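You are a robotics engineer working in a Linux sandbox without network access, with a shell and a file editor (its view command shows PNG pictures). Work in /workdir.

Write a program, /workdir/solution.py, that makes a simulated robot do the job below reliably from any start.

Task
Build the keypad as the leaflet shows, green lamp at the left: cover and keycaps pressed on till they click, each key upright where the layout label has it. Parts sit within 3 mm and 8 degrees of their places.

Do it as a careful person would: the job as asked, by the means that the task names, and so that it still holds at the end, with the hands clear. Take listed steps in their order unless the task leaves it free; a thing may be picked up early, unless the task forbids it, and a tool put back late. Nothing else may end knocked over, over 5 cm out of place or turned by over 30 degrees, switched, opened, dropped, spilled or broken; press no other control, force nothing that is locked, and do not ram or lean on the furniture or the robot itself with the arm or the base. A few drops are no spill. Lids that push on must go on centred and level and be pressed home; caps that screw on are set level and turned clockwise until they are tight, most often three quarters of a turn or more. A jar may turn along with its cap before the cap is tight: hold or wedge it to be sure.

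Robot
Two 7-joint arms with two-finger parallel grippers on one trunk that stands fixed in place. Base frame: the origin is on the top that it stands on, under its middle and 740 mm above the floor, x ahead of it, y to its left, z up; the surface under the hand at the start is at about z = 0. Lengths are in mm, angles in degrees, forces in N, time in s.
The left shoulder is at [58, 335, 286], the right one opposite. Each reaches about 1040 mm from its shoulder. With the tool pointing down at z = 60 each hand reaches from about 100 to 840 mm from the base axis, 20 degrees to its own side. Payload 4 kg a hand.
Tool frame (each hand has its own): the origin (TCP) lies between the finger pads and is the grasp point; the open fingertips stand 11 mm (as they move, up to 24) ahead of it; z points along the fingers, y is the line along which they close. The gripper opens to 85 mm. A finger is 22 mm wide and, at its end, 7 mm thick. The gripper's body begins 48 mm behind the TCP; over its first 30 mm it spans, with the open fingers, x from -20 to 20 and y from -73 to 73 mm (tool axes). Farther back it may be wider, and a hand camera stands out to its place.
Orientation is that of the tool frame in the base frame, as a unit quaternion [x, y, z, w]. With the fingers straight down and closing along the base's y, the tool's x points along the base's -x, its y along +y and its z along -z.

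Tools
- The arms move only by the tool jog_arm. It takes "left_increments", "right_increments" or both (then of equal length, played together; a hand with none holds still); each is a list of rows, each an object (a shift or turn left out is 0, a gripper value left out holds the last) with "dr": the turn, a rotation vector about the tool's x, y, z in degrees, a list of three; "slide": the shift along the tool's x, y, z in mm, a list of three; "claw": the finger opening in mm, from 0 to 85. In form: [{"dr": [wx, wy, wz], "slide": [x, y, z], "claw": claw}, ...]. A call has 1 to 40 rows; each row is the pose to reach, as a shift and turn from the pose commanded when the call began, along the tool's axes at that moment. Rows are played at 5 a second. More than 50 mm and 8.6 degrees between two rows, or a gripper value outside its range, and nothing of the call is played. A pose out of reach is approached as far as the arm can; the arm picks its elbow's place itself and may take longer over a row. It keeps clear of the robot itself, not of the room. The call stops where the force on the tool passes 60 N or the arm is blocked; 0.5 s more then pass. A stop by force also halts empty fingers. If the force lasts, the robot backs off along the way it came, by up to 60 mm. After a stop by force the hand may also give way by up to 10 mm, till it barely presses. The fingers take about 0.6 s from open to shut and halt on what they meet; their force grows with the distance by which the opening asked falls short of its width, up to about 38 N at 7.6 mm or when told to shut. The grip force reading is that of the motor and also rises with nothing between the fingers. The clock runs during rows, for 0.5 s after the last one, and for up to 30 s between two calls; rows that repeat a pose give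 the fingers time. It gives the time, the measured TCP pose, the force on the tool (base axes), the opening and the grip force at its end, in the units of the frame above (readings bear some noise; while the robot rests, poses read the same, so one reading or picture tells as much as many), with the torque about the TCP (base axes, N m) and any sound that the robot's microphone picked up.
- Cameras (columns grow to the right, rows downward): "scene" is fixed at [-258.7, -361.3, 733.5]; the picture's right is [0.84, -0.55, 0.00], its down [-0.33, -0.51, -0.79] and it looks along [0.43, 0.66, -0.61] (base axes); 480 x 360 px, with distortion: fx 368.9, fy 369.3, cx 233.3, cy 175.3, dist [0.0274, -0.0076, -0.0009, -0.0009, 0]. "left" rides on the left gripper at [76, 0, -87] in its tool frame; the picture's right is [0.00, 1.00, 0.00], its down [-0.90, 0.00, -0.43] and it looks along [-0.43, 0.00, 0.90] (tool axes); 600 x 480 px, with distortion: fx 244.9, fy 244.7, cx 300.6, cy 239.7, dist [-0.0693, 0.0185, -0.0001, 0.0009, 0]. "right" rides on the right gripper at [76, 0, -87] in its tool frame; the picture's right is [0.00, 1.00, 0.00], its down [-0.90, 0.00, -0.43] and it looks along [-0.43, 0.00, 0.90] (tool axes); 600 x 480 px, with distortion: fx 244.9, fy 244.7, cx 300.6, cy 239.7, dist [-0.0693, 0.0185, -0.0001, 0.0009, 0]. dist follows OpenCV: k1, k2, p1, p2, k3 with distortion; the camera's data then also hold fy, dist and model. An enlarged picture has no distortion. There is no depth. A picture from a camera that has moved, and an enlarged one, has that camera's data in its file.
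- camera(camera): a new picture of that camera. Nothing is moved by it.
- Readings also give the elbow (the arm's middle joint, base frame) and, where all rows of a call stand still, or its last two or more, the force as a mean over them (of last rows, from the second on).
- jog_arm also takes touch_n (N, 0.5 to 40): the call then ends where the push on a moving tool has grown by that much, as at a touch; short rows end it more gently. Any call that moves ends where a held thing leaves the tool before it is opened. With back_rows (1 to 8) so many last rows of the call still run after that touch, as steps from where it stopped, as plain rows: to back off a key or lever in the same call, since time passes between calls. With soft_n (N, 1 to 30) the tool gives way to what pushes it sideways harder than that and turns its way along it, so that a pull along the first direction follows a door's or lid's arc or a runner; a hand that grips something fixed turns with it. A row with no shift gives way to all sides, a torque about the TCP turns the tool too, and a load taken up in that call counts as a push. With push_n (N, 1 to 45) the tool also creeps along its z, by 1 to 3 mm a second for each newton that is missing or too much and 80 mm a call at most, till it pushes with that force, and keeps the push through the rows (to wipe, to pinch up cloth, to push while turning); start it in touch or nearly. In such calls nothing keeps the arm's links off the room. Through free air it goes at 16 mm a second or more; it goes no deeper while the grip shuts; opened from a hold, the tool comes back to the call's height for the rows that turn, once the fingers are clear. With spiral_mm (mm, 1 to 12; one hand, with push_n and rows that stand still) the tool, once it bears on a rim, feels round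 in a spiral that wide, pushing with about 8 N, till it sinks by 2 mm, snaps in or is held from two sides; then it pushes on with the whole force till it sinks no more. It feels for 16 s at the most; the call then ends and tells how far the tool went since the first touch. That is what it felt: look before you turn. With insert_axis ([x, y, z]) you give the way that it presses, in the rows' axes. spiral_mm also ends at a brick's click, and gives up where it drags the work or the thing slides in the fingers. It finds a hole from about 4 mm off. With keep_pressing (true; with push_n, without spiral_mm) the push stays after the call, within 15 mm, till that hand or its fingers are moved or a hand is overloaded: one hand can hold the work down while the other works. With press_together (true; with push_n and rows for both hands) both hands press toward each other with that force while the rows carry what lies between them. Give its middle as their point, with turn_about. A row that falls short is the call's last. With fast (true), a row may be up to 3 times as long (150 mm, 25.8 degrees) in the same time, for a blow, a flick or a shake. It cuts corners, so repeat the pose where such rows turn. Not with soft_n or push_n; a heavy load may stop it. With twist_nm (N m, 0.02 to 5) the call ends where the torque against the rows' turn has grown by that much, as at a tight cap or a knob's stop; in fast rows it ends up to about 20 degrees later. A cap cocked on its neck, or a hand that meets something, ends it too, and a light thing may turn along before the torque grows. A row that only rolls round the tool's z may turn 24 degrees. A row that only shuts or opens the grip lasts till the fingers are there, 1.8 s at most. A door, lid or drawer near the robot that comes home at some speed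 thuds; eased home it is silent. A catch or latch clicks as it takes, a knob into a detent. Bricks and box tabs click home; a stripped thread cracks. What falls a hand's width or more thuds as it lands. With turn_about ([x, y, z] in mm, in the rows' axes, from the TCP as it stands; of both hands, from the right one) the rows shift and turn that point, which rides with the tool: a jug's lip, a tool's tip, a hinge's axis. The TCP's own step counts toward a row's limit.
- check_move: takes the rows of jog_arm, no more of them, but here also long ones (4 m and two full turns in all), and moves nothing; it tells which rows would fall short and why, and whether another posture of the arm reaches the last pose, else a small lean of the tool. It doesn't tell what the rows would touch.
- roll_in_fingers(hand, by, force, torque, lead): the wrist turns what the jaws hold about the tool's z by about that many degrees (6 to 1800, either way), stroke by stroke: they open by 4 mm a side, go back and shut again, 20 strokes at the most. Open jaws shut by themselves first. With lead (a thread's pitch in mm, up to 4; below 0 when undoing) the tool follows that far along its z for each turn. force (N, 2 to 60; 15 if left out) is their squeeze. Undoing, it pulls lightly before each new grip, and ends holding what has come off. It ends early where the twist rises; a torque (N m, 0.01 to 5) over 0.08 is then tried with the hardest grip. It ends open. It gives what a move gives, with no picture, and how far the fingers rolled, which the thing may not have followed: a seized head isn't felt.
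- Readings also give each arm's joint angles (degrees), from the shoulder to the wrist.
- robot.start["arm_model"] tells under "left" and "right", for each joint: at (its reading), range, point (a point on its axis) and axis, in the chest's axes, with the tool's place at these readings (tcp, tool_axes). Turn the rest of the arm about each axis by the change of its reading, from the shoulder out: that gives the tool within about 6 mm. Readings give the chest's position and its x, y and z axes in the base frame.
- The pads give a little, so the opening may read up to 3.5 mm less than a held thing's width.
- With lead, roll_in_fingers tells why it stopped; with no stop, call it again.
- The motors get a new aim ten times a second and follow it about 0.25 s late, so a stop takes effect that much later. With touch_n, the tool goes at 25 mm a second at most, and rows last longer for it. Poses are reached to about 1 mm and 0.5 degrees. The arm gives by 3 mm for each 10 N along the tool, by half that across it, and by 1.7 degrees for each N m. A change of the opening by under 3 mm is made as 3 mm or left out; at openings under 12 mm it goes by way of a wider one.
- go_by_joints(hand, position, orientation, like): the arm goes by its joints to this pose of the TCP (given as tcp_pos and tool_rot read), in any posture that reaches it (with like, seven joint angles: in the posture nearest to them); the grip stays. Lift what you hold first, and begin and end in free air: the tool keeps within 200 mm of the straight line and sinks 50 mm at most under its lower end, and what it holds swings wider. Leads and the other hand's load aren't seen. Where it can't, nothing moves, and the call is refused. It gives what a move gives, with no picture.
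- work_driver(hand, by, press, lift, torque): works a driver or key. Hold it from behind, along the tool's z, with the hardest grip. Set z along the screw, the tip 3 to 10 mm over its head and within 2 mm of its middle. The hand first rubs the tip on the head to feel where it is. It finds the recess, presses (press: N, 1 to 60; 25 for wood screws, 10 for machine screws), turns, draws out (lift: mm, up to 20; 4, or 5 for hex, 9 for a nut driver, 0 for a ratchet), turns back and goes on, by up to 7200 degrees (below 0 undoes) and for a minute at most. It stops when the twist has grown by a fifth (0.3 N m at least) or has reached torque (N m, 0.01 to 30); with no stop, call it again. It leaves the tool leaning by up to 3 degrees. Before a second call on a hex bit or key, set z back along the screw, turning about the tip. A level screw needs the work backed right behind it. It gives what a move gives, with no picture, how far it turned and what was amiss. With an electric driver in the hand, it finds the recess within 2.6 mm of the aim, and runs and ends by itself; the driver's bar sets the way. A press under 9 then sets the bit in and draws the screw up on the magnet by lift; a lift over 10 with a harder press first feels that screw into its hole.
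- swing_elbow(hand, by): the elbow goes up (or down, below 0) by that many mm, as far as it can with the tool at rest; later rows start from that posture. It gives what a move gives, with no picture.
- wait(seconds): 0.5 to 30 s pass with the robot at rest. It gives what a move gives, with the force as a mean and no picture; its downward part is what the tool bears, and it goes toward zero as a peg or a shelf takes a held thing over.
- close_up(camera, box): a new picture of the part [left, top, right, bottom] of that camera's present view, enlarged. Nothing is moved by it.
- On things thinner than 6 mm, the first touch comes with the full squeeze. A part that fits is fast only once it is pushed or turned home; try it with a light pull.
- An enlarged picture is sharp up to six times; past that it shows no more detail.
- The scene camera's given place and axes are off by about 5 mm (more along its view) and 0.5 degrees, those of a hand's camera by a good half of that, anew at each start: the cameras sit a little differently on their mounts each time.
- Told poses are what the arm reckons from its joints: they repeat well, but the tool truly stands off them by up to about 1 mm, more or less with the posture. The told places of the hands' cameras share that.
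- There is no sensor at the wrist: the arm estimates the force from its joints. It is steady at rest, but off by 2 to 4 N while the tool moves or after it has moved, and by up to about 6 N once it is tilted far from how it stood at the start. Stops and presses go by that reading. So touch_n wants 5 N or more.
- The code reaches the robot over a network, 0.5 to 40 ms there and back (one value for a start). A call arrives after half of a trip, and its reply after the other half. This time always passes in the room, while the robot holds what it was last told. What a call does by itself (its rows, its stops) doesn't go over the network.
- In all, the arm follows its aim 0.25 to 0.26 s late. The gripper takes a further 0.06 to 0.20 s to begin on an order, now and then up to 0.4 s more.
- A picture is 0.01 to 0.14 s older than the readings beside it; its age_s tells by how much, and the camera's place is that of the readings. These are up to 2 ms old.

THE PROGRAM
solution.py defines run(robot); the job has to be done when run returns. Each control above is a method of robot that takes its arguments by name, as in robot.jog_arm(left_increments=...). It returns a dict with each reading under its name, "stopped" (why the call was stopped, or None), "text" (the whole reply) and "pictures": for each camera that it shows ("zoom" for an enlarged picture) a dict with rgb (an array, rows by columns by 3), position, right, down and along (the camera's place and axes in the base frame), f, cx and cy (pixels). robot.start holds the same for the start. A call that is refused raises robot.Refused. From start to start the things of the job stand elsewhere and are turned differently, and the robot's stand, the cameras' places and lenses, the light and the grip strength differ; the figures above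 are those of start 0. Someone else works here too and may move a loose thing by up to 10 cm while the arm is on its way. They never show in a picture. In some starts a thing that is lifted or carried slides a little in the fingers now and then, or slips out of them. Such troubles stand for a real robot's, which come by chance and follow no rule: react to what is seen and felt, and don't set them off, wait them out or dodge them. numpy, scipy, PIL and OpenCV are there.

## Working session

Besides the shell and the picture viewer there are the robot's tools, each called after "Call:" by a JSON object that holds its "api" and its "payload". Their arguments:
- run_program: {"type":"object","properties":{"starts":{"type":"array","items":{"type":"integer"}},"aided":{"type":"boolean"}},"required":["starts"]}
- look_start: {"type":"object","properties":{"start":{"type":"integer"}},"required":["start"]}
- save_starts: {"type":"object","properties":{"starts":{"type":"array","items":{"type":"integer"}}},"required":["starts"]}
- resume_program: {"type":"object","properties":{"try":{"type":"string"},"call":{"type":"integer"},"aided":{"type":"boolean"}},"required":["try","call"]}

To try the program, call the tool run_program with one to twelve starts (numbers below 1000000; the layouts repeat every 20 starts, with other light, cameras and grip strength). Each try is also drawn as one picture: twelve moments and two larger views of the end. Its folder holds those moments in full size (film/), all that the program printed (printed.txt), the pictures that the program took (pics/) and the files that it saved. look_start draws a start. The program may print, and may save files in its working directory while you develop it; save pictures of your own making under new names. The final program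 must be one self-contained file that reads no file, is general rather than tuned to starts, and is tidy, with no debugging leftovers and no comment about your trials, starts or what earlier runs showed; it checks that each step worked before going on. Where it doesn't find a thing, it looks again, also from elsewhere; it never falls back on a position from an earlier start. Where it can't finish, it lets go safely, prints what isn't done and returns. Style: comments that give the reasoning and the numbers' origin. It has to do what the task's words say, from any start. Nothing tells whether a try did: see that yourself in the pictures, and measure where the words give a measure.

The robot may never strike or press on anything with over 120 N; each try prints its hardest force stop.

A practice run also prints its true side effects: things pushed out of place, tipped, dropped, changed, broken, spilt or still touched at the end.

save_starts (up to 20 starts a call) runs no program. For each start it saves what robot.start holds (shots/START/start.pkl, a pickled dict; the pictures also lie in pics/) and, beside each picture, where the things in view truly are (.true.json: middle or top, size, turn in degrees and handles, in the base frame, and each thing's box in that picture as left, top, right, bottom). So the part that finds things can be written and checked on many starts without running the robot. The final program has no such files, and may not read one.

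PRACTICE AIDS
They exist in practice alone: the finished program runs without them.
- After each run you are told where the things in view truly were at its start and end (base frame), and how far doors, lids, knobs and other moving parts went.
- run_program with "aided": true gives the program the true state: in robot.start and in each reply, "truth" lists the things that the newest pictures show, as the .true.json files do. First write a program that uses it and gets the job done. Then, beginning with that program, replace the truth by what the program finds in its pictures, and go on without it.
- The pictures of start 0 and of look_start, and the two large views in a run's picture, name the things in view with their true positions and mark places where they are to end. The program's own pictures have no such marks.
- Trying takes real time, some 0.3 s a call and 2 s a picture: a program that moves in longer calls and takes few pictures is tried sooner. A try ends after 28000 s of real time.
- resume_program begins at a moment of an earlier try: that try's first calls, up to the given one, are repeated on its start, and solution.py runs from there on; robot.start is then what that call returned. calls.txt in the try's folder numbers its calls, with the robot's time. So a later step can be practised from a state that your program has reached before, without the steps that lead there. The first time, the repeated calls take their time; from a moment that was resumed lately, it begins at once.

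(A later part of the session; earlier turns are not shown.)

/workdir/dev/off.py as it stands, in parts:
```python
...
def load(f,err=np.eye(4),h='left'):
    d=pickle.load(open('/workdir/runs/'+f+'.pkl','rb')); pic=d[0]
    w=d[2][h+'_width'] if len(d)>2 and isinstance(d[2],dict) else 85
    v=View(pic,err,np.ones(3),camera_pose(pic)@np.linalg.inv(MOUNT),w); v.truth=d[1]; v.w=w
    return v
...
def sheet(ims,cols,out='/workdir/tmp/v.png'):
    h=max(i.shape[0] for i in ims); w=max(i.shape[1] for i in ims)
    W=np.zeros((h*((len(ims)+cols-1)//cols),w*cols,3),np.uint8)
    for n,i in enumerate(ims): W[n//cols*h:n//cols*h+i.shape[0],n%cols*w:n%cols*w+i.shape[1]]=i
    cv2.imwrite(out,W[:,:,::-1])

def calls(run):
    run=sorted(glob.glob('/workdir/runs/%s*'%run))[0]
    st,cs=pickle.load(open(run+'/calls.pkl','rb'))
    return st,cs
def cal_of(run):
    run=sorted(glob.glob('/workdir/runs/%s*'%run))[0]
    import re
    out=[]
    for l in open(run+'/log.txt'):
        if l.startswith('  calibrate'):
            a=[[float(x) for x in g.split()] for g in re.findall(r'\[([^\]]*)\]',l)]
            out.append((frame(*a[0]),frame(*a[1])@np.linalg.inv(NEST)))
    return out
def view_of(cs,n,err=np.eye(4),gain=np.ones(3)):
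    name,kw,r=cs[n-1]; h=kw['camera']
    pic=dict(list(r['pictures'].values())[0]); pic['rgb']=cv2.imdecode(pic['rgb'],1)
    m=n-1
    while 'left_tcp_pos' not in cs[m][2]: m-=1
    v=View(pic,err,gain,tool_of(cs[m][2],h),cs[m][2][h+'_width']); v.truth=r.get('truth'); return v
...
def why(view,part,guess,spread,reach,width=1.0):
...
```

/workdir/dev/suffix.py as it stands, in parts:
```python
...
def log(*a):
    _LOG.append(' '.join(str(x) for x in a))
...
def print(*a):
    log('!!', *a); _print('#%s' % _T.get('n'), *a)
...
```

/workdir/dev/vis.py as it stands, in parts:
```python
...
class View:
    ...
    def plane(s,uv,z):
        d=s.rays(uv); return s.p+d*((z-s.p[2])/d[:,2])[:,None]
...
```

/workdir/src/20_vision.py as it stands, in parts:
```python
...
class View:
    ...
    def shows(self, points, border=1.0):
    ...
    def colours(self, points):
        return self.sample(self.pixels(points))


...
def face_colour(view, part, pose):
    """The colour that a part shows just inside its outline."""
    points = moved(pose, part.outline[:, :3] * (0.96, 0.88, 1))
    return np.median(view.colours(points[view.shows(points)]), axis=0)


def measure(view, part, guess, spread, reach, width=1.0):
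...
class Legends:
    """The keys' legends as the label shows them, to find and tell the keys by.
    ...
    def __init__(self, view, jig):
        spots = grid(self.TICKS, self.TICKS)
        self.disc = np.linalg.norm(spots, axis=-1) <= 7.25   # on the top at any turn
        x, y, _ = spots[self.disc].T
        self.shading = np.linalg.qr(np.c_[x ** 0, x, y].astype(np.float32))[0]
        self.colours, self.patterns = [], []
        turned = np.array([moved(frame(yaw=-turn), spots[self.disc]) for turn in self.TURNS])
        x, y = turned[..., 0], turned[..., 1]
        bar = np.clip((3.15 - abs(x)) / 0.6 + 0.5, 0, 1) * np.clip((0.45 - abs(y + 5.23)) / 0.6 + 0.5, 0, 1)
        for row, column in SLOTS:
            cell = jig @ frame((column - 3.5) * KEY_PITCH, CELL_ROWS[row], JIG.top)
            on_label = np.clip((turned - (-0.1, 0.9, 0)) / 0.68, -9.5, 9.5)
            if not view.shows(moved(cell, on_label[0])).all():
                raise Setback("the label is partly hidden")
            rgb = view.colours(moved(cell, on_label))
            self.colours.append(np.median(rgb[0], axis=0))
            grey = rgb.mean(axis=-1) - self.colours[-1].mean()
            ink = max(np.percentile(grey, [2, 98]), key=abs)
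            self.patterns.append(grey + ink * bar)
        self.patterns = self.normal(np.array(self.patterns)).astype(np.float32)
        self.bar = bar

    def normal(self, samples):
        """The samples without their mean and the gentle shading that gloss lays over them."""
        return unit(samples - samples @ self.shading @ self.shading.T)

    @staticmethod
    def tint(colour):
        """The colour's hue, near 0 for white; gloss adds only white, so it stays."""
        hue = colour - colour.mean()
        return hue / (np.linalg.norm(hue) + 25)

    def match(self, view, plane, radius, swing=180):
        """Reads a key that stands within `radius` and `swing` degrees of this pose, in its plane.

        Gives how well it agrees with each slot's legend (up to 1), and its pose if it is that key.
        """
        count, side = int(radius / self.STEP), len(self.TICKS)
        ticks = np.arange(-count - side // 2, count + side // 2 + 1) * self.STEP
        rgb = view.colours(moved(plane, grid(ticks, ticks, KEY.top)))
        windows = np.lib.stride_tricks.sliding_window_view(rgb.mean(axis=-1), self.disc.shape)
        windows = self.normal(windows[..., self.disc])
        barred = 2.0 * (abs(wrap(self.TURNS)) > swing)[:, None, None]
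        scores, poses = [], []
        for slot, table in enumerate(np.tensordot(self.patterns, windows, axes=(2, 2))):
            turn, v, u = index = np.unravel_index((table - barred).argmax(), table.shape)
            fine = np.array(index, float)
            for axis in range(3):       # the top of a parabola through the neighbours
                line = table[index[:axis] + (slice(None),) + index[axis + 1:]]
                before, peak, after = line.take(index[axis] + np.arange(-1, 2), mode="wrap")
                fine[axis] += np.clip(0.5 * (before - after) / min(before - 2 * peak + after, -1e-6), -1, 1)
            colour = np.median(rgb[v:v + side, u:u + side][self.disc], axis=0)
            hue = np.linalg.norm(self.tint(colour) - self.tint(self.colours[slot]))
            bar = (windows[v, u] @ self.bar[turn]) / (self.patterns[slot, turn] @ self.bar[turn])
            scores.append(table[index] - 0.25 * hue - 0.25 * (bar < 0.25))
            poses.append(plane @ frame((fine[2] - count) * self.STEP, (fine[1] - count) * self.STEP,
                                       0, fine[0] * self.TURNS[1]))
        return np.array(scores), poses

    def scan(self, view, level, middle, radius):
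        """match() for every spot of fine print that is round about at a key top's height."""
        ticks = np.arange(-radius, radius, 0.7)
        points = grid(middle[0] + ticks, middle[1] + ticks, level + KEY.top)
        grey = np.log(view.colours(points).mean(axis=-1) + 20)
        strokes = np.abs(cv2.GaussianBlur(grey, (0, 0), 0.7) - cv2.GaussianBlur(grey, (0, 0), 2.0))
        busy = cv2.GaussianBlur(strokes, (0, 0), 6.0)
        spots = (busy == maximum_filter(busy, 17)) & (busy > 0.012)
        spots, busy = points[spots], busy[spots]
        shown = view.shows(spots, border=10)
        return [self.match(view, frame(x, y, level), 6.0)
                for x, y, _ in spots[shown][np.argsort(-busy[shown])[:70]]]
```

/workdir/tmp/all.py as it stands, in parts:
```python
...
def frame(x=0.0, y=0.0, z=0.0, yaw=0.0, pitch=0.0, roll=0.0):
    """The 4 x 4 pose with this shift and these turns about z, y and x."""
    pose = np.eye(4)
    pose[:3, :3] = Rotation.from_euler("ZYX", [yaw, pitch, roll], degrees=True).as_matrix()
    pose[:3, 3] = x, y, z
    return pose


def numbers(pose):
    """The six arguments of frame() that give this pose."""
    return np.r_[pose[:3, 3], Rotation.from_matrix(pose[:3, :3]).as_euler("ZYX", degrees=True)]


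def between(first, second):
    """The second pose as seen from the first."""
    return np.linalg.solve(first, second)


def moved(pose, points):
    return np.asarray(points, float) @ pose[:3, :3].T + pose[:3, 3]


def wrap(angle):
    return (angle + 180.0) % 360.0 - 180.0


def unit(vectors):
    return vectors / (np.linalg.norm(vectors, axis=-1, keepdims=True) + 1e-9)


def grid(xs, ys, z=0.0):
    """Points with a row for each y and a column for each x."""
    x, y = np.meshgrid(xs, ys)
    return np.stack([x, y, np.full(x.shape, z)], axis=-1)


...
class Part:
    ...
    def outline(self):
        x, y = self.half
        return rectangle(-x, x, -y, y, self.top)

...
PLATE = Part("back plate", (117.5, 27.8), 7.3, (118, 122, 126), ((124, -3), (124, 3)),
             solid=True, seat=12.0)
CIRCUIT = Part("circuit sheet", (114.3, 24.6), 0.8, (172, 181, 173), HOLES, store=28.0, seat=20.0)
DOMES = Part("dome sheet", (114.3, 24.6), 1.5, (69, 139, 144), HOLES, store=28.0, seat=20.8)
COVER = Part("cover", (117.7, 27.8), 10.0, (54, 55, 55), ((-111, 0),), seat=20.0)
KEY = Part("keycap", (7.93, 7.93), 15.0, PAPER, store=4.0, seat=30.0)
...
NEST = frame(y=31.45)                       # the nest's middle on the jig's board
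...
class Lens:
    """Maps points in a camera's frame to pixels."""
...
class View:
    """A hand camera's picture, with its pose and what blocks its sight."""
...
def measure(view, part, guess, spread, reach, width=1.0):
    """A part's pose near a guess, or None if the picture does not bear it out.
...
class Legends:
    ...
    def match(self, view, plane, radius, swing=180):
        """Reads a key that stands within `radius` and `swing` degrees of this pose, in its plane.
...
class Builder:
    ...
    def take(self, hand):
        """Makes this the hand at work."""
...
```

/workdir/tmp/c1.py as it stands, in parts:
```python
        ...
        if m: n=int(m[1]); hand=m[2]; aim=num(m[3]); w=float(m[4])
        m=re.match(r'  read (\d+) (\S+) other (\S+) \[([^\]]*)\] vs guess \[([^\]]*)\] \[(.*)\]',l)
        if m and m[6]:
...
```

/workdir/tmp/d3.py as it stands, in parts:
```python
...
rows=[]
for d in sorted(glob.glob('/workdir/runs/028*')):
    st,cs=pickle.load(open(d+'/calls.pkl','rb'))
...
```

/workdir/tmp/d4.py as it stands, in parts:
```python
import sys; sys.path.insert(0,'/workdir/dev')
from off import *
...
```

View /workdir/tmp/v.png

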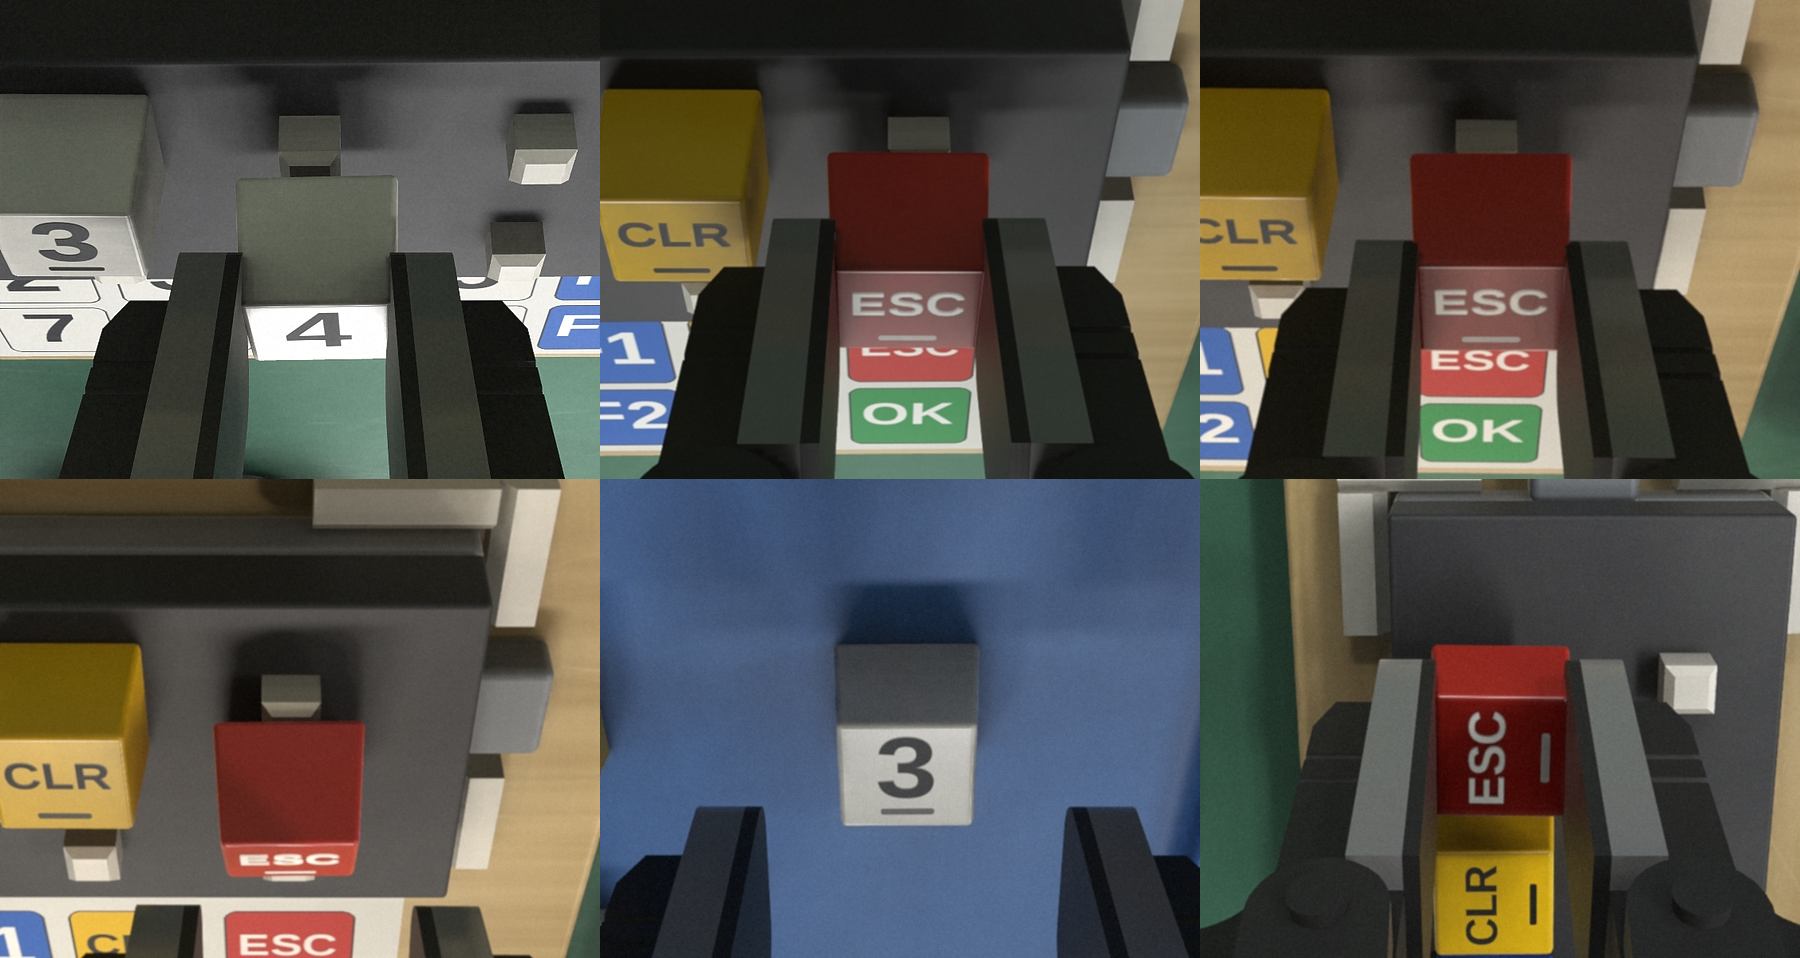

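Call:
{"api": "resume_program", "payload": {"try": "028_start9", "call": 279, "aided": true}}

```text
start 9: the program ran to its end; ended at 432 s after 5 calls; force stops 0; side effects: none; picture: runs/031_start9/film.png
truly, at the start (base frame, mm): keypad back plate middle [39.0, 657.0, 7.0], turned 96.0 degrees; keypad circuit sheet middle [379.0, 835.0, 28.0], turned -90.0 degrees; rubber dome sheet middle [300.0, 834.0, 31.0], turned -89.0 degrees; keypad cover middle [387.0, 543.0, 8.0], turned -81.0 degrees; keycap middle [247.0, 180.0, 12.0], turned -93.0 degrees; keycap middle [200.0, 180.0, 12.0], turned -88.0 degrees; keycap middle [298.0, 179.0, 12.0], turned -90.0 degrees; keycap middle [203.0, 284.0, 12.0], turned -96.0 degrees; keycap middle [347.0, 175.0, 12.0], turned -90.0 degrees; keycap middle [301.0, 277.0, 12.0], turned -87.0 degrees; keycap middle [299.0, 227.0, 12.0], turned -89.0 degrees; keycap middle [201.0, 234.0, 12.0], turned -93.0 degrees; keycap middle [254.0, 331.0, 12.0], turned -88.0 degrees; keycap middle [353.0, 327.0, 12.0], turned -90.0 degrees; keycap middle [252.0, 230.0, 12.0], turned -96.0 degrees; keycap middle [206.0, 333.0, 12.0], turned -92.0 degrees
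truly, at the end (base frame, mm): keypad back plate middle [275.0, 532.0, 19.0], turned -90.0 degrees; keypad cover middle [275.0, 538.0, 28.0], turned -90.0 degrees; keycap middle [289.0, 632.0, 38.0], turned -90.0 degrees; keycap middle [289.0, 605.0, 38.0], turned -89.0 degrees; keycap middle [289.0, 578.0, 38.0], turned -90.0 degrees; keycap middle [289.0, 551.0, 38.0], turned -89.0 degrees; keycap middle [289.0, 524.0, 38.0], turned -88.0 degrees; keycap middle [289.0, 497.0, 38.0], turned -92.0 degrees; keycap middle [289.0, 470.0, 38.0], turned -90.0 degrees; keycap middle [288.0, 444.0, 39.0], turned -90.0 degrees; keycap middle [254.0, 331.0, 12.0], turned -88.0 degrees; keycap middle [353.0, 327.0, 12.0], turned -90.0 degrees; keycap middle [252.0, 230.0, 12.0], turned -96.0 degrees; keycap middle [206.0, 333.0, 12.0], turned -92.0 degrees; keycap middle [351.0, 276.0, 12.0], turned -99.0 degrees; keycap middle [251.0, 279.0, 12.0], turned -88.0 degrees
start [ 290.6   442.7    71.3  -179.82  -22.01] [0.1, 1.0, 1.9] 16.3 []
['time: 429.3', "left joints allow a turn about the tool's z of: [240.0, -280.0]", 'the left tool went since the first touch: [3.0, 1.6, -4.7]', 'stopped in row 2 (left hand): it sank and bears again, or is held from two sides; the commanded pose is now the measured one']
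spiral [ 293.8   444.3    66.6  -181.22  -21.67] [-0.4, -1.0, 1.9] 16.3 []
open [ 293.8   444.5    66.5  -181.22  -21.67] [-0.6, -0.6, 0.5] 22.1 []
calls 5 real s 43
```

```bash
cd /workdir && cat > tmp/d5.py <<'EOF'
import sys,re; sys.path.insert(0,'/workdir/dev')
from off import *
ims=[]
for d in sorted(glob.glob('/workdir/runs/028*')):
    L=open(d+'/log.txt').read().split('\n'); cs=None
    for i,l in enumerate(L):
        m=re.match(r'  read (\d+) (\S+) other (\S+)',l)
        if m and float(m.group(2))<0.5:
            j=i
            while not L[j].startswith('   #'): j-=1
            n=int(L[j].split()[0][1:])
            cs=cs or pickle.load(open(d+'/calls.pkl','rb'))[1]
            print(len(ims),d[-11:],n,re.sub(' +',' ',l)[:190])
            im=cv2.resize(view_of(cs,n).rgb.clip(0,255).astype(np.uint8),(300,240),interpolation=cv2.INTER_AREA)
            cv2.putText(im,str(len(ims)),(3,20),0,.7,(255,0,255),2); ims.append(im)
sheet(ims,6)
EOF
python3 tmp/d5.py
```

```text
0 028_start10 228  read 5 0.34 other 0.11 [337.85 297.13 30.95 -91.87 0. 0. ] vs guess [-1.1 1.11 -1.15] [([338.0, 297.0, 39.0], -90.0, 0, [31.0, 46.0])]
1 028_start10 236  read 5 0.04 other 0.16 [338.62 291.8 39.95 -89.69 -0.01 0.06] vs guess [3.72 2.35 0.88] [([337.0, 296.0, 49.0], -91.0, 0, [41.0, 56.0])]
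2 028_start10 265  read 6 0.40 other 0.21 [336.06 269.28 40.7 -91.4 -0.1 0.17] vs guess [-0.02 -0.09 -0.6 ] [([336.0, 270.0, 48.0], -91.0, 0, [41.0, 56.0])]
3 028_start11 432  read 13 0.27 other 0.31 [264.32 44.01 4. -67.49 0. 0. ] vs guess [-7.81 -2.56 -1.14] [([339.0, 243.0, 38.0], -90.0, 0, [31.0, 46.0])]
4 /028_start2 384  read 14 0.25 other 0.20 [310.81 121.03 40.09 -89.67 -0.15 0.18] vs guess [-0. 0.25 0.66] [([338.0, 121.0, 38.0], -89.0, 0, [30.0, 45.0])]
5 /028_start2 392  read 14 0.44 other 0.20 [309.35 120.6 30.98 -93.18 0. 0. ] vs guess [-0.63 -1.04 -2.91] [([338.0, 120.0, 38.0], -89.0, 0, [30.0, 45.0])]
6 /028_start2 398  read 15 -0.01 other 0.21 [ 253.62 -35.3 4. -121.24 0. 0. ] vs guess [ -7.87 -1.13 -21.63] [([338.0, 93.0, 38.0], -90.0, 0, [30.0, 45.0])]
7 /028_start4 222  read 5 0.07 other 0.13 [340. 244.07 31.02 -91.54 0. 0. ] vs guess [ 3.23 2.39 -1.42] [([338.0, 247.0, 39.0], -94.0, 0, [31.0, 46.0])]
8 /028_start4 230  read 5 0.03 other 0.18 [338.77 249.56 40.34 -89.44 -0.09 0.25] vs guess [-1.67 1.83 0.62] [([337.0, 249.0, 49.0], -90.0, 1, [42.0, 57.0])]
9 /028_start4 261  read 6 0.27 other 0.09 [337.81 221.45 41.3 -91.52 -0.02 0.07] vs guess [-0.42 -0.19 -0.87] [([338.0, 221.0, 49.0], -91.0, 0, [41.0, 56.0])]
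10 /028_start4 354  read 11 -0.15 other -0.02 [178.36 37.68 4. -83.75 0. 0. ] vs guess [ 3.96 7.17 14.96] [([155.0, -15.0, 12.0], -109.0, 0, [4.0, 19.0])]
11 /028_start6 234  read 6 -0.29 other 0.21 [253.44 31.81 4. -91.22 0. 0. ] vs guess [ 3.26 3.16 -6.42] [([203.0, 36.0, 12.0], -92.0, 0, [4.0, 19.0])]
12 /028_start6 394  read 14 0.48 other 0.31 [309.62 318.25 40.59 -90.4 -0.13 -0.05] vs guess [ 0.38 0.01 -0.3 ] [([339.0, 320.0, 38.0], -88.0, 0, [30.0, 45.0])]
13 /028_start7 224  read 3 0.25 other 0.38 [286.94 -43.3 30.63 -71.93 0. 0. ] vs guess [-5.87 -1.11 18. ] [([281.0, -48.0, 41.0], -93.0, 25, [30.0, 51.0])]
14 /028_start7 227  read 3 0.39 other 0.38 [290.88 -48.2 29.63 -65.93 0. 0. ] vs guess [-0.96 2.82 24. ] [([281.0, -48.0, 41.0], -93.0, 25, [30.0, 51.0])]
15 /028_start8 261  read 7 -0.06 other 0.40 [294.04 444.11 30.68 -86.72 0. 0. ] vs guess [0.94 5.85 3.05] [([282.0, 443.0, 41.0], -87.0, 25, [30.0, 51.0])]
16 /028_start8 264  read 7 -0.08 other 0.41 [294.84 437.22 29.68 -77.93 0. 0. ] vs guess [ 7.84 6.61 11.83] [([282.0, 443.0, 41.0], -87.0, 25, [30.0, 51.0])]
17 /028_start9 282  read 7 -0.01 other 0.39 [293.68 444.87 30.83 -90.86 0. 0. ] vs guess [-1.9 5.57 -0.63] [([281.0, 444.0, 41.0], -89.0, 25, [30.0, 51.0])]
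18 /028_start9 285  read 7 -0.03 other 0.40 [295.05 435.17 29.83 -73.23 0. 0. ] vs guess [ 7.8 6.98 17. ] [([281.0, 444.0, 41.0], -89.0, 25, [30.0, 51.0])]
```

View /workdir/tmp/v.png

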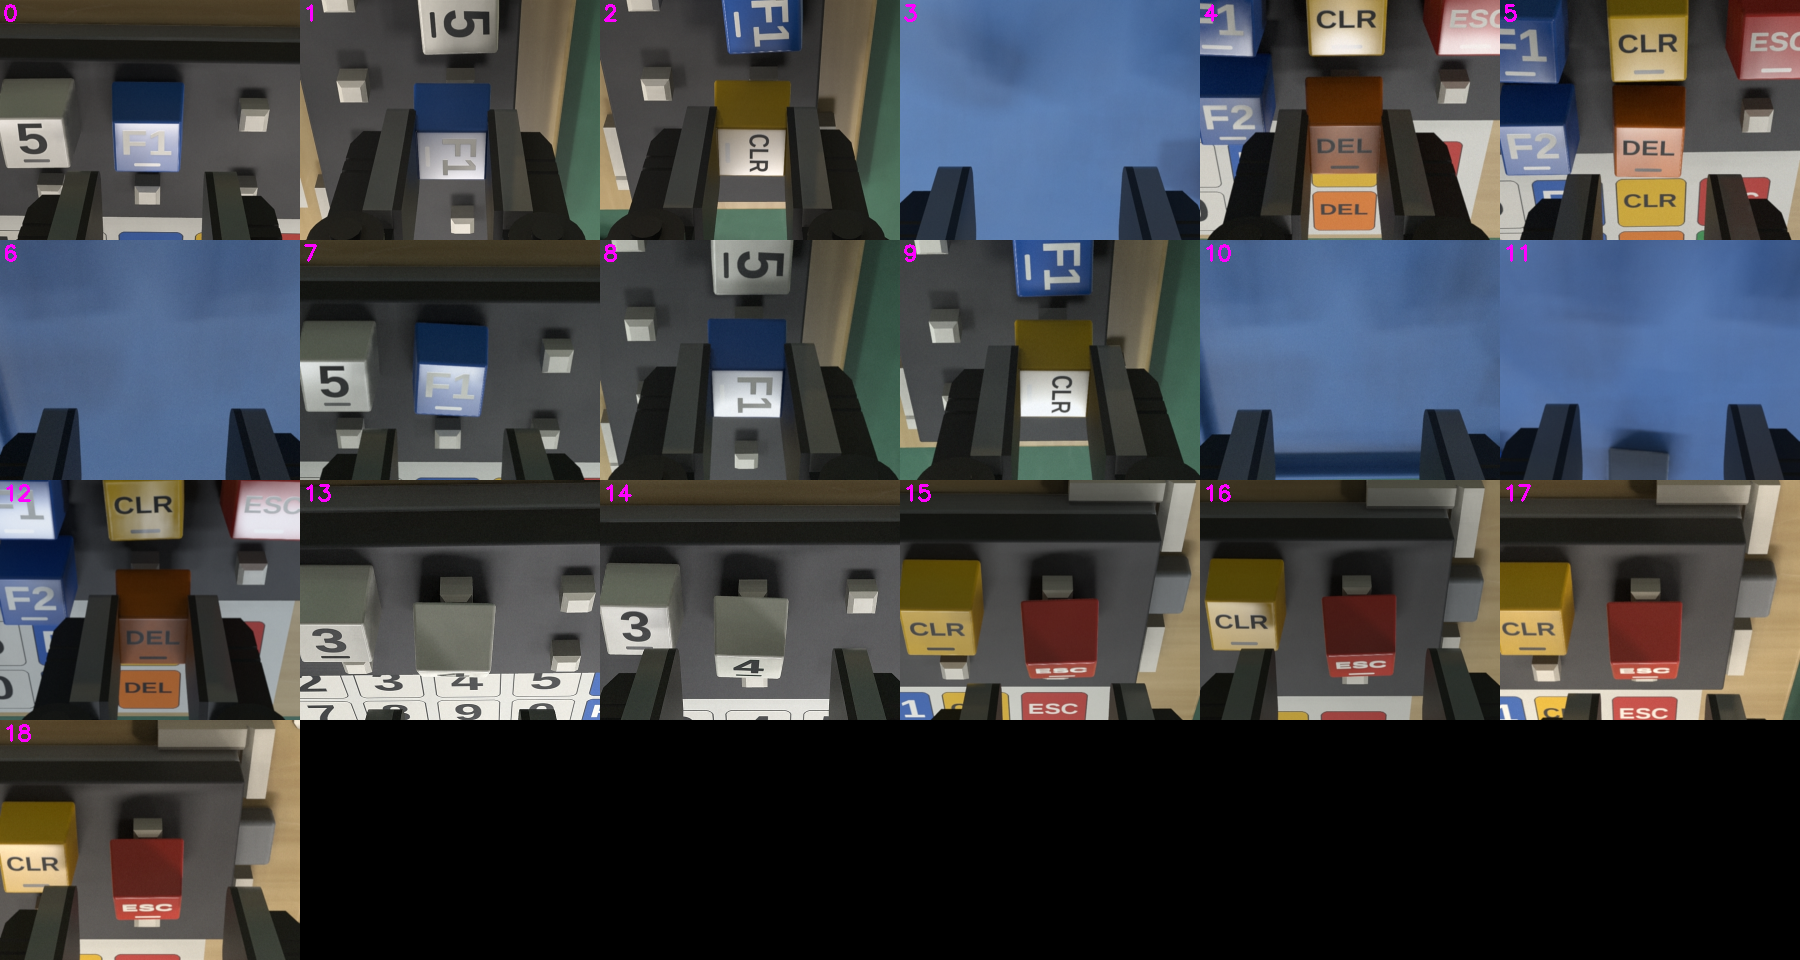

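```bash
cd /workdir && python3 - <<'EOF'
s=open('src/20_vision.py').read()
a=s.index('    def match(self, view, plane, radius, swing=180):'); b=s.index('    def scan(self')
new='''    def match(self, view, plane, radius, swing=180):
        """Reads a key that stands within `radius` and `swing` degrees of this pose, in its plane.

        Gives for each slot how well the print agrees with its legend (up to 1),
        the doubt that colour and bar cast on that, and the pose if it is that key.
        """
        count, side = int(radius / self.STEP), len(self.TICKS)
        ticks = np.arange(-count - side // 2, count + side // 2 + 1) * self.STEP
        rgb = view.colours(moved(plane, grid(ticks, ticks, KEY.top)))
        windows = np.lib.stride_tricks.sliding_window_view(rgb, self.disc.shape, axis=(0, 1))
        windows = self.flatten(windows[..., self.disc])
        # Gloss can make a key brighter than its matt print, or just as bright. So the
        # legend may show in any mix of the channels that stands out from the grain.
        mixing = windows @ windows.swapaxes(-1, -2)
        grain = 0.01 * np.trace(mixing, axis1=-2, axis2=-1) + 4 * self.disc.sum()
        windows = np.linalg.inv(np.linalg.cholesky(
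            mixing + grain[..., None, None] * np.eye(3)).astype(np.float32)) @ windows
        turns = np.flatnonzero(abs(wrap(self.TURNS)) <= swing)
        turns = turns[np.argsort(wrap(self.TURNS[turns]))]
        scores, doubts, poses = [], [], []
        for patterns, colour in zip(self.patterns, self.colours):
            mixes = np.tensordot(patterns[turns], windows, axes=(1, 3))
            table = np.linalg.norm(mixes, axis=-1)
            turn, v, u = index = np.unravel_index(table.argmax(), table.shape)
            fine = np.array(index, float)
            for axis in range(3):       # the top of a parabola through the neighbours
                line = table[index[:axis] + (slice(None),) + index[axis + 1:]]
                before, peak, after = line.take(index[axis] + np.arange(-1, 2), mode="wrap")
                fine[axis] += np.clip(0.5 * (before - after) / min(before - 2 * peak + after, -1e-6), -1, 1)
            face = np.median(rgb[v:v + side, u:u + side][self.disc], axis=0)
            bar = self.bar[turns[turn]]
            barred = unit(mixes[index]) @ windows[v, u] @ bar > 0.25 * (patterns[turns[turn]] @ bar)
            scores.append(table[index])
            doubts.append(0.25 * (np.linalg.norm(self.tint(face) - self.tint(colour)) + (not barred)))
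            poses.append(plane @ frame((fine[2] - count) * self.STEP, (fine[1] - count) * self.STEP,
                                       0, self.TURNS[turns[0]] + fine[0] * self.TURNS[1]))
        return np.array(scores), np.array(doubts), poses

'''
s=s[:a]+new+s[b:]
s=s.replace('''            ink = max(np.percentile(grey, [2, 98]), key=abs)
            self.patterns.append(grey + ink * bar)
        self.patterns = self.normal(np.array(self.patterns)).astype(np.float32)
''','''            self.patterns.append(grey / max(np.percentile(grey, [2, 98]), key=abs) + bar)
        self.patterns = unit(self.flatten(np.array(self.patterns))).astype(np.float32)
''')
s=s.replace('''    def normal(self, samples):
        """The samples without their mean and the gentle shading that gloss lays over them."""
        return unit(samples - samples @ self.shading @ self.shading.T)
''','''    def flatten(self, samples):
        """The samples without their mean and the gentle shading that gloss lays over them."""
        return samples - samples @ self.shading @ self.shading.T
''')
open('src/20_vision.py','w').write(s)
EOF
cat > tmp/d6.py <<'EOF'
import sys,re; sys.path.insert(0,'/workdir/dev')
from off import *
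def nums(s): return np.array([float(x) for x in s.split()])
out=[]
for d in sorted(glob.glob('/workdir/runs/028*')):
    run=d.split('/')[-1]
    L=open(d+'/log.txt').read().split('\n')
    if not any(l.startswith('  read') for l in L): continue
    cs=pickle.load(open(d+'/calls.pkl','rb'))[1]
    cal=[(frame(*nums(a)),frame(*nums(b))@np.linalg.inv(NEST)) for l in L if l.startswith('  calibrate') for a,b in [re.findall(r'\[([^\]]*)\]',l)]]
    gains=[nums(re.findall(r'gain \[([^\]]*)\]',l)[0]) for l in L if l.startswith('  keys')]
    i=[i for i,l in enumerate(L) if l.startswith('  calibrate')][0]
    while not L[i].startswith('== '): i+=1
    while 'close_up' not in L[i]: i-=1
    leg=Legends(view_of(cs,int(L[i].split()[0][1:]),cal[0][0],gains[0]),cal[0][1])
    t0=time.time();k=0
    for i,l in enumerate(L):
        m=re.match(r'  read (\d+) (\S+) other (\S+) \[([^\]]*)\] vs guess \[([^\]]*)\]',l)
        if m:
            j=i
            while not L[j].startswith('   #'): j-=1
            n=int(L[j].split()[0][1:]); slot=int(m.group(1)); old=float(m.group(2))
            if old>.6 and i%5: continue
            side=cs[n-1][1]['camera']=='right'
            v=view_of(cs,n,cal[side][0],gains[-1] if side else gains[0])
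            p=frame(*nums(m.group(4))); g=nums(m.group(5)); guess=p@np.linalg.inv(frame(g[0],g[1],0,g[2]))
            sc,db,ps=leg.match(v,guess,6,12); k+=1
            f=sc-db
            dd=numbers(between(p,ps[slot]))[[0,1,3]]
            out.append([old,sc[slot],np.delete(sc,slot).max(),f[slot],np.delete(f,slot).max(),*dd])
            if old<.6: print(run,n,slot,np.array(out[-1]),numbers(between(guess,ps[slot]))[[0,1,3]])
    print('   per match',(time.time()-t0)/k)
out=np.array(out); g=out[out[:,0]>=.6]
print(len(g)); print(np.percentile(g,[0,5,50,95,100],axis=0))
EOF
python3 tmp/d6.py
```

```text
028_start10 228 5 [ 0.34  0.87  0.72  0.78  0.65  0.06 -0.09  0.7 ] [-1.04  1.02 -0.45]
028_start10 236 5 [ 0.04  0.74  0.61  0.61  0.48 -3.15 -1.93 -3.04] [ 0.6   0.37 -2.16]
028_start10 265 6 [ 0.4   0.79  0.53  0.4   0.49 -0.01 -0.01  0.  ] [-0.03 -0.1  -0.6 ]
028_start10 290 7 [ 0.55  0.81  0.66  0.75  0.57  0.04 -0.07  1.  ] [-0.95  1.48  4.65]
028_start10 408 14 [ 0.53  0.87  0.65  0.83  0.59  0.01  0.02 -0.01] [-0.27 -0.07 -0.85]
028_start10 420 14 [0.52 0.86 0.65 0.82 0.59 0.01 0.04 0.06] [-1.09  1.11 -0.35]
   per match 0.05631806055704753
028_start11 432 13 [ 0.27  0.16  0.34 -0.11  0.07  9.79  2.34  3.4 ] [ 2.02 -0.42  2.26]
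   per match 0.05314268171787262
028_start2 364 13 [ 0.59  0.78  0.68  0.69  0.59 -0.01  0.01  0.19] [-0.11  2.48  0.36]
028_start2 379 14 [ 0.5   0.81  0.61  0.77  0.56 -0.    0.06  0.  ] [ 0.08 -0.45 -1.18]
028_start2 384 14 [ 0.25  0.75  0.59  0.69  0.52 -0.    0.13 -0.06] [-0.01  0.38  0.6 ]
028_start2 392 14 [ 0.44  0.76  0.6   0.71  0.54 -0.02  0.07  0.22] [-0.64 -0.97 -2.69]
028_start2 398 15 [-0.01  0.16  0.4  -0.3   0.2   8.7   8.16 31.94] [ 3.22  3.25 10.31]
   per match 0.05330918816959157
028_start4 222 5 [ 0.07  0.9   0.74  0.81  0.65 -3.17 -2.05 -2.88] [ 0.01  0.42 -4.3 ]
028_start4 230 5 [ 0.03  0.78  0.58  0.37  0.5   1.97 -1.9  -1.2 ] [ 0.32 -0.05 -0.58]
028_start4 256 6 [ 0.51  0.86  0.66  0.8   0.59 -0.06  0.    0.01] [-0.01  0.09 -0.44]
028_start4 261 6 [ 0.27  0.69  0.53  0.29  0.47 -0.01  0.01  0.25] [-0.43 -0.18 -0.62]
028_start4 354 11 [ -0.15   0.38   0.42   0.16   0.2  -10.35  -3.65 -18.69] [-5.1   0.97 -3.73]
028_start4 421 14 [ 0.58  0.81  0.64  0.76  0.57  0.02  0.07 -0.1 ] [ 0.13  0.34 -1.35]
   per match 0.053571462631225586
   per match 0.054494380950927734
028_start6 234 6 [-0.29  0.26  0.39 -0.37  0.23  0.25 -0.03  0.67] [ 3.5   3.11 -5.75]
028_start6 394 14 [ 0.48  0.88  0.71  0.83  0.64  0.    0.   -0.01] [ 0.38  0.01 -0.31]
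   per match 0.053772926330566406
028_start7 176 1 [ 0.52  0.81  0.63  0.54  0.52  0.01 -0.01 -0.04] [-0.16  0.16  0.41]
028_start7 216 3 [ 0.53  0.83  0.54  0.55  0.53  0.01 -0.   -0.23] [ 0.01 -0.67  1.03]
028_start7 224 3 [  0.25   0.43   0.48   0.17   0.46   9.82  -3.16 -18.91] [ 4.45 -1.08 -0.91]
028_start7 227 3 [  0.39   0.48   0.49   0.21   0.22   5.32  -2.2  -22.95] [4.79 2.97 1.05]
   per match 0.05458861589431763
028_start8 179 4 [ 0.57  0.86  0.74  0.57  0.52  0.    0.   -0.03] [ 0.71  0.05 -0.5 ]
028_start8 242 6 [ 0.53  0.84  0.61  0.8   0.55  0.01  0.05 -0.06] [ 1.28  1.   -0.87]
028_start8 261 7 [ -0.06   0.32   0.56   0.28   0.42   1.27 -11.78   6.32] [ 2.83 -5.84  9.37]
028_start8 264 7 [ -0.08   0.41   0.55   0.11   0.43  -8.86   1.1  -18.22] [-1.06  5.87 -6.39]
   per match 0.05487277772691515
028_start9 220 4 [ 0.57  0.85  0.75  0.56  0.52  0.   -0.   -0.  ] [ 0.28 -0.25 -0.21]
028_start9 253 6 [ 0.51  0.87  0.65  0.81  0.58 -0.    0.05 -0.14] [-0.52  0.32  0.57]
028_start9 282 7 [ -0.01   0.33   0.59   0.31   0.45   1.95 -11.53   9.99] [-0.08 -5.98  9.36]
028_start9 285 7 [ -0.03   0.48   0.6    0.19   0.48  -6.28   0.73 -17.6 ] [ 1.58  5.84 -0.6 ]
   per match 0.05324836572011312
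77
[[ 0.61  0.79  0.49  0.61  0.25 -0.04 -0.08 -1.26]
 [ 0.75  0.83  0.55  0.78  0.47 -0.01 -0.02 -0.07]
 [ 0.9   0.91  0.73  0.89  0.69 -0.   -0.    0.01]
 [ 0.96  0.96  0.85  0.96  0.85  0.01  0.01  0.2 ]
 [ 0.98  0.97  0.87  0.97  0.87  0.03  0.01  0.61]]
```

```bash
cd /workdir && cat > tmp/d7.py <<'EOF'
import sys,re; sys.path.insert(0,'/workdir/dev')
from off import *
def nums(s): return np.array([float(x) for x in s.split()])
PARTS={p.name:p for p in (PLATE,CIRCUIT,DOMES,COVER)}
# collect all hover (reach 5) and in-hand (reach 6) measurements with their guesses
data=[]
for d in sorted(glob.glob('/workdir/runs/028*')):
    run=d.split('/')[-1]
    L=open(d+'/log.txt').read().split('\n')
    cs=pickle.load(open(d+'/calls.pkl','rb'))[1]
    cal=[(frame(*nums(a)),frame(*nums(b))@np.linalg.inv(NEST)) for l in L if l.startswith('  calibrate') for a,b in [re.findall(r'\[([^\]]*)\]',l)]]
    gains=[nums(re.findall(r'gain \[([^\]]*)\]',l)[0]) for l in L if l.startswith('  keys')] or [np.ones(3)*.95]
    last=None
    for i,l in enumerate(L):
        m=re.match(r'  measure (back plate|circuit sheet|dome sheet|cover) (\d) (None|\[([^\]]*)\] \(.vs guess., array\(\[([^\]]*)\]\)\))\s*(.*)',l)
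        if not m: continue
        j=i
        while not L[j].startswith('   #'): j-=1
        n=int(L[j].split()[0][1:]); reach=int(m.group(2))
        if 'close_up' not in L[j]: continue
        if m.group(4):
            p=frame(*nums(m.group(4))); guess=p@np.linalg.inv(frame(*nums(m.group(5).replace(',',' '))))
        else: p=None; guess=last
        v=view_of(cs,n,cal[0][0],gains[0])
        if reach==8: last=p
        if reach==6 and p is None: continue
        tr=eval(m.group(6))
        data.append((run,n,m.group(1),reach,guess,p,tr,dict(rgb=v.rgb.astype(np.float16),lens=v.lens,pose=v.pose,blinds=v.blinds,tool=v.tool,told=v.told),cal[0][1]))
for x in data: x[7]['lens']=x[7]['lens'].__dict__
pickle.dump(data,open('/workdir/tmp/meas.pkl','wb')); print(len(data))
EOF
python3 tmp/d7.py
cat > tmp/d8.py <<'EOF'
import sys,re; sys.path.insert(0,'/workdir/dev')
from off import *
PARTS={p.name:p for p in (PLATE,CIRCUIT,DOMES,COVER)}
def mk(d):
    v=View.__new__(View); v.__dict__.update(d); v.rgb=d['rgb'].astype(np.float32); l=Lens.__new__(Lens); l.__dict__.update(d['lens']); v.lens=l; return v
data=pickle.load(open('/workdir/tmp/meas.pkl','rb'))
SP={5:(4,4,2,2,1,1),6:(4,2,3,2,3,2),8:(10,10,6,5,2,2)}
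if __name__=='__main__':
  ims=[];diffs=[];fr=[]
  for run,n,name,reach,guess,p,tr,d,jig in data:
    v=mk(d); part=PARTS[name]; w=25/49 if (part is DOMES and reach==6) else 1
    q=measure(v,part,guess,SP[reach],reach,w)
    if p is None or q is None:
        print(run,n,name,reach,None if q is None else numbers(q),tr); ims.append(why(v,part,guess,SP[reach],reach,w))
    else:
        dd=numbers(between(p,q)); diffs.append(dd)
        if abs(dd).max()>.6: print('diff',run,n,name,reach,dd,numbers(q),tr)
  print(np.percentile(np.abs(diffs),[50,95,100],axis=0)); sheet(ims,3)
EOF
python3 tmp/d8.py
```

```text
276
028_start1 15 back plate 8 None [([131.0, 572.0, 7.0], -147.0, 0, [0.0, 15.0])]Traceback (most recent call last):
  File "/workdir/tmp/d8.py", line 14, in <module>
    print(run,n,name,reach,None if q is None else numbers(q),tr); ims.append(why(v,part,guess,SP[reach],reach,w))
                                                                             ~~~^^^^^^^^^^^^^^^^^^^^^^^^^^^^^^^^
  File "/workdir/dev/off.py", line 62, in why
    print(x,[(len(s),int(s.sum())) for s in sides],face_colour(view,part,p),'like %.2f'%likeness(face_colour(view,part,p),part.colour),'marks %.2f'%mark_contrast(view,part,p))
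                                                   ~~~~~~~~~~~^^^^^^^^^^^^^
  File "/workdir/tmp/all.py", line 324, in face_colour
    return np.median(view.colours(points[view.shows(points)]), axis=0)
                     ~~~~~~~~~~~~^^^^^^^^^^^^^^^^^^^^^^^^^^^^
  File "/workdir/tmp/all.py", line 226, in colours
    return self.sample(self.pixels(points))
           ~~~~~~~~~~~^^^^^^^^^^^^^^^^^^^^^
  File "/workdir/tmp/all.py", line 221, in sample
    table = uv.reshape(len(uv), -1, 2)
ValueError: cannot reshape array of size 0 into shape (0,newaxis,2)
```

View /workdir/tmp/v.png

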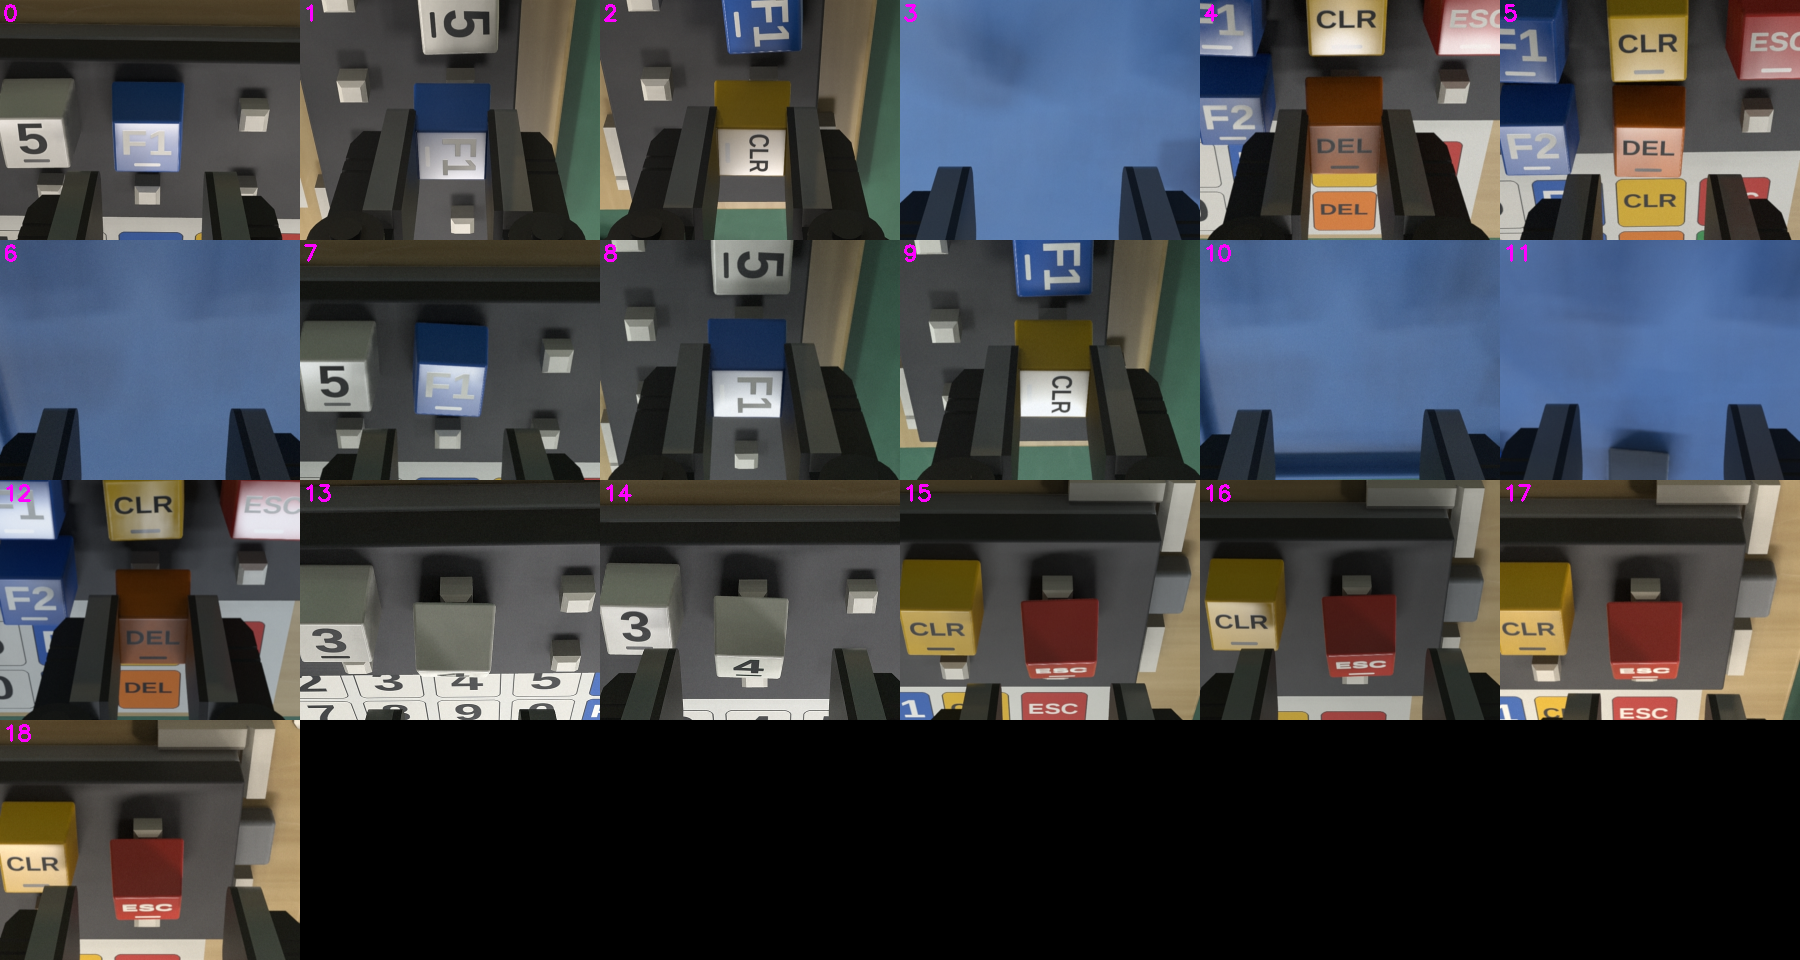

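```bash
cd /workdir && python3 - <<'EOF'
s=open('src/20_vision.py').read()
s=s.replace('''    points = moved(pose, part.outline[:, :3] * (0.96, 0.88, 1))
    return np.median(view.colours(points[view.shows(points)]), axis=0)
''','''    points = moved(pose, part.outline[:, :3] * (0.96, 0.88, 1))
    shown = view.shows(points)
    return np.median(view.colours(points)[shown], axis=0) if shown.any() else np.zeros(3)
''')
open('src/20_vision.py','w').write(s)
EOF
cat > tmp/d9.py <<'EOF'
import sys; sys.path.insert(0,'/workdir/tmp')
from d8 import *
keep=[]
for x in data:
    run,n,name,reach,guess,p,tr,d,jig=x
    v=mk(d); part=PARTS[name]; w=25/49 if (part is DOMES and reach==6) else 1
    q=measure(v,part,guess,SP[reach],reach,w)
    if reach==8 and (q is None or abs(numbers(between(p,q))).max()>.5): continue
    keep.append((run,n,name,reach,guess,q,tr,d,jig))
print(len(keep)); pickle.dump(keep,open('/workdir/tmp/meas.pkl','wb'))
EOF
python3 tmp/d9.py; python3 tmp/d8.py
```

```text
210
028_start1 19 back plate 5 None [([182.0, 604.0, 7.0], -147.0, 0, [0.0, 15.0])]
[-0.    1.04 -0.5   0.35 -0.17 -0.    0.  ] [(40, 31), (40, 31), (14, 0), (14, 0)] [ 99.66 128.34 111.8 ] like 0.12 marks 0.80
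028_start3 110 dome sheet 5 None [([308.0, 283.0, 24.0], -90.0, 0, [21.0, 26.0])]
[-0.78  0.51 -1.33  0.35 -0.31 -0.03  0.  ] [(42, 40), (42, 34), (16, 4), (16, 16)] [ 69.51 121.83 125.92] like 0.57 marks 0.78
028_start4 19 back plate 5 None [([138.0, 585.0, 7.0], 153.0, 0, [0.0, 15.0])]
[-0.25  0.01 -0.1  -0.1  -0.45  0.05  0.  ] [(40, 39), (40, 40), (14, 8), (14, 3)] [116.89 121.69 124.51] like 1.00 marks 0.99
028_start6 19 back plate 5 None [([148.0, 652.0, 7.0], 175.0, 0, [0.0, 15.0])]
[ 2.3  -0.63 -0.85 -0.13 -0.53  0.02  0.  ] [(40, 39), (40, 40), (14, 6), (14, 0)] [141.77 145.51 150.02] like 0.91 marks 0.97
028_start6 24 back plate 5 None [([148.0, 652.0, 7.0], 175.0, 0, [0.0, 15.0])]
[ 2.01 -0.57 -0.78 -0.13 -0.5   0.12  0.  ] [(40, 37), (40, 40), (14, 8), (14, 0)] [133.39 135.97 141.06] like 0.96 marks 0.98
028_start7 34 back plate 5 None [([56.0, 166.0, 7.0], -164.0, 0, [0.0, 15.0])]
[ 2.75  1.05 -0.06  0.73 -0.45 -0.06  0.  ] [(40, 40), (40, 39), (14, 8), (14, 0)] [122.69 124.64 127.75] like 0.99 marks 0.98
028_start7 39 back plate 5 None [([56.0, 166.0, 7.0], -164.0, 0, [0.0, 15.0])]
[ 2.06  2.22  0.83  0.33 -0.59 -0.02  0.  ] [(40, 38), (40, 36), (14, 8), (14, 0)] [137.76 140.93 144.1 ] like 0.94 marks 0.98
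[[0. 0. 0. 0. 0. 0.]
 [0. 0. 0. 0. 0. 0.]
 [0. 0. 0. 0. 0. 0.]]
```

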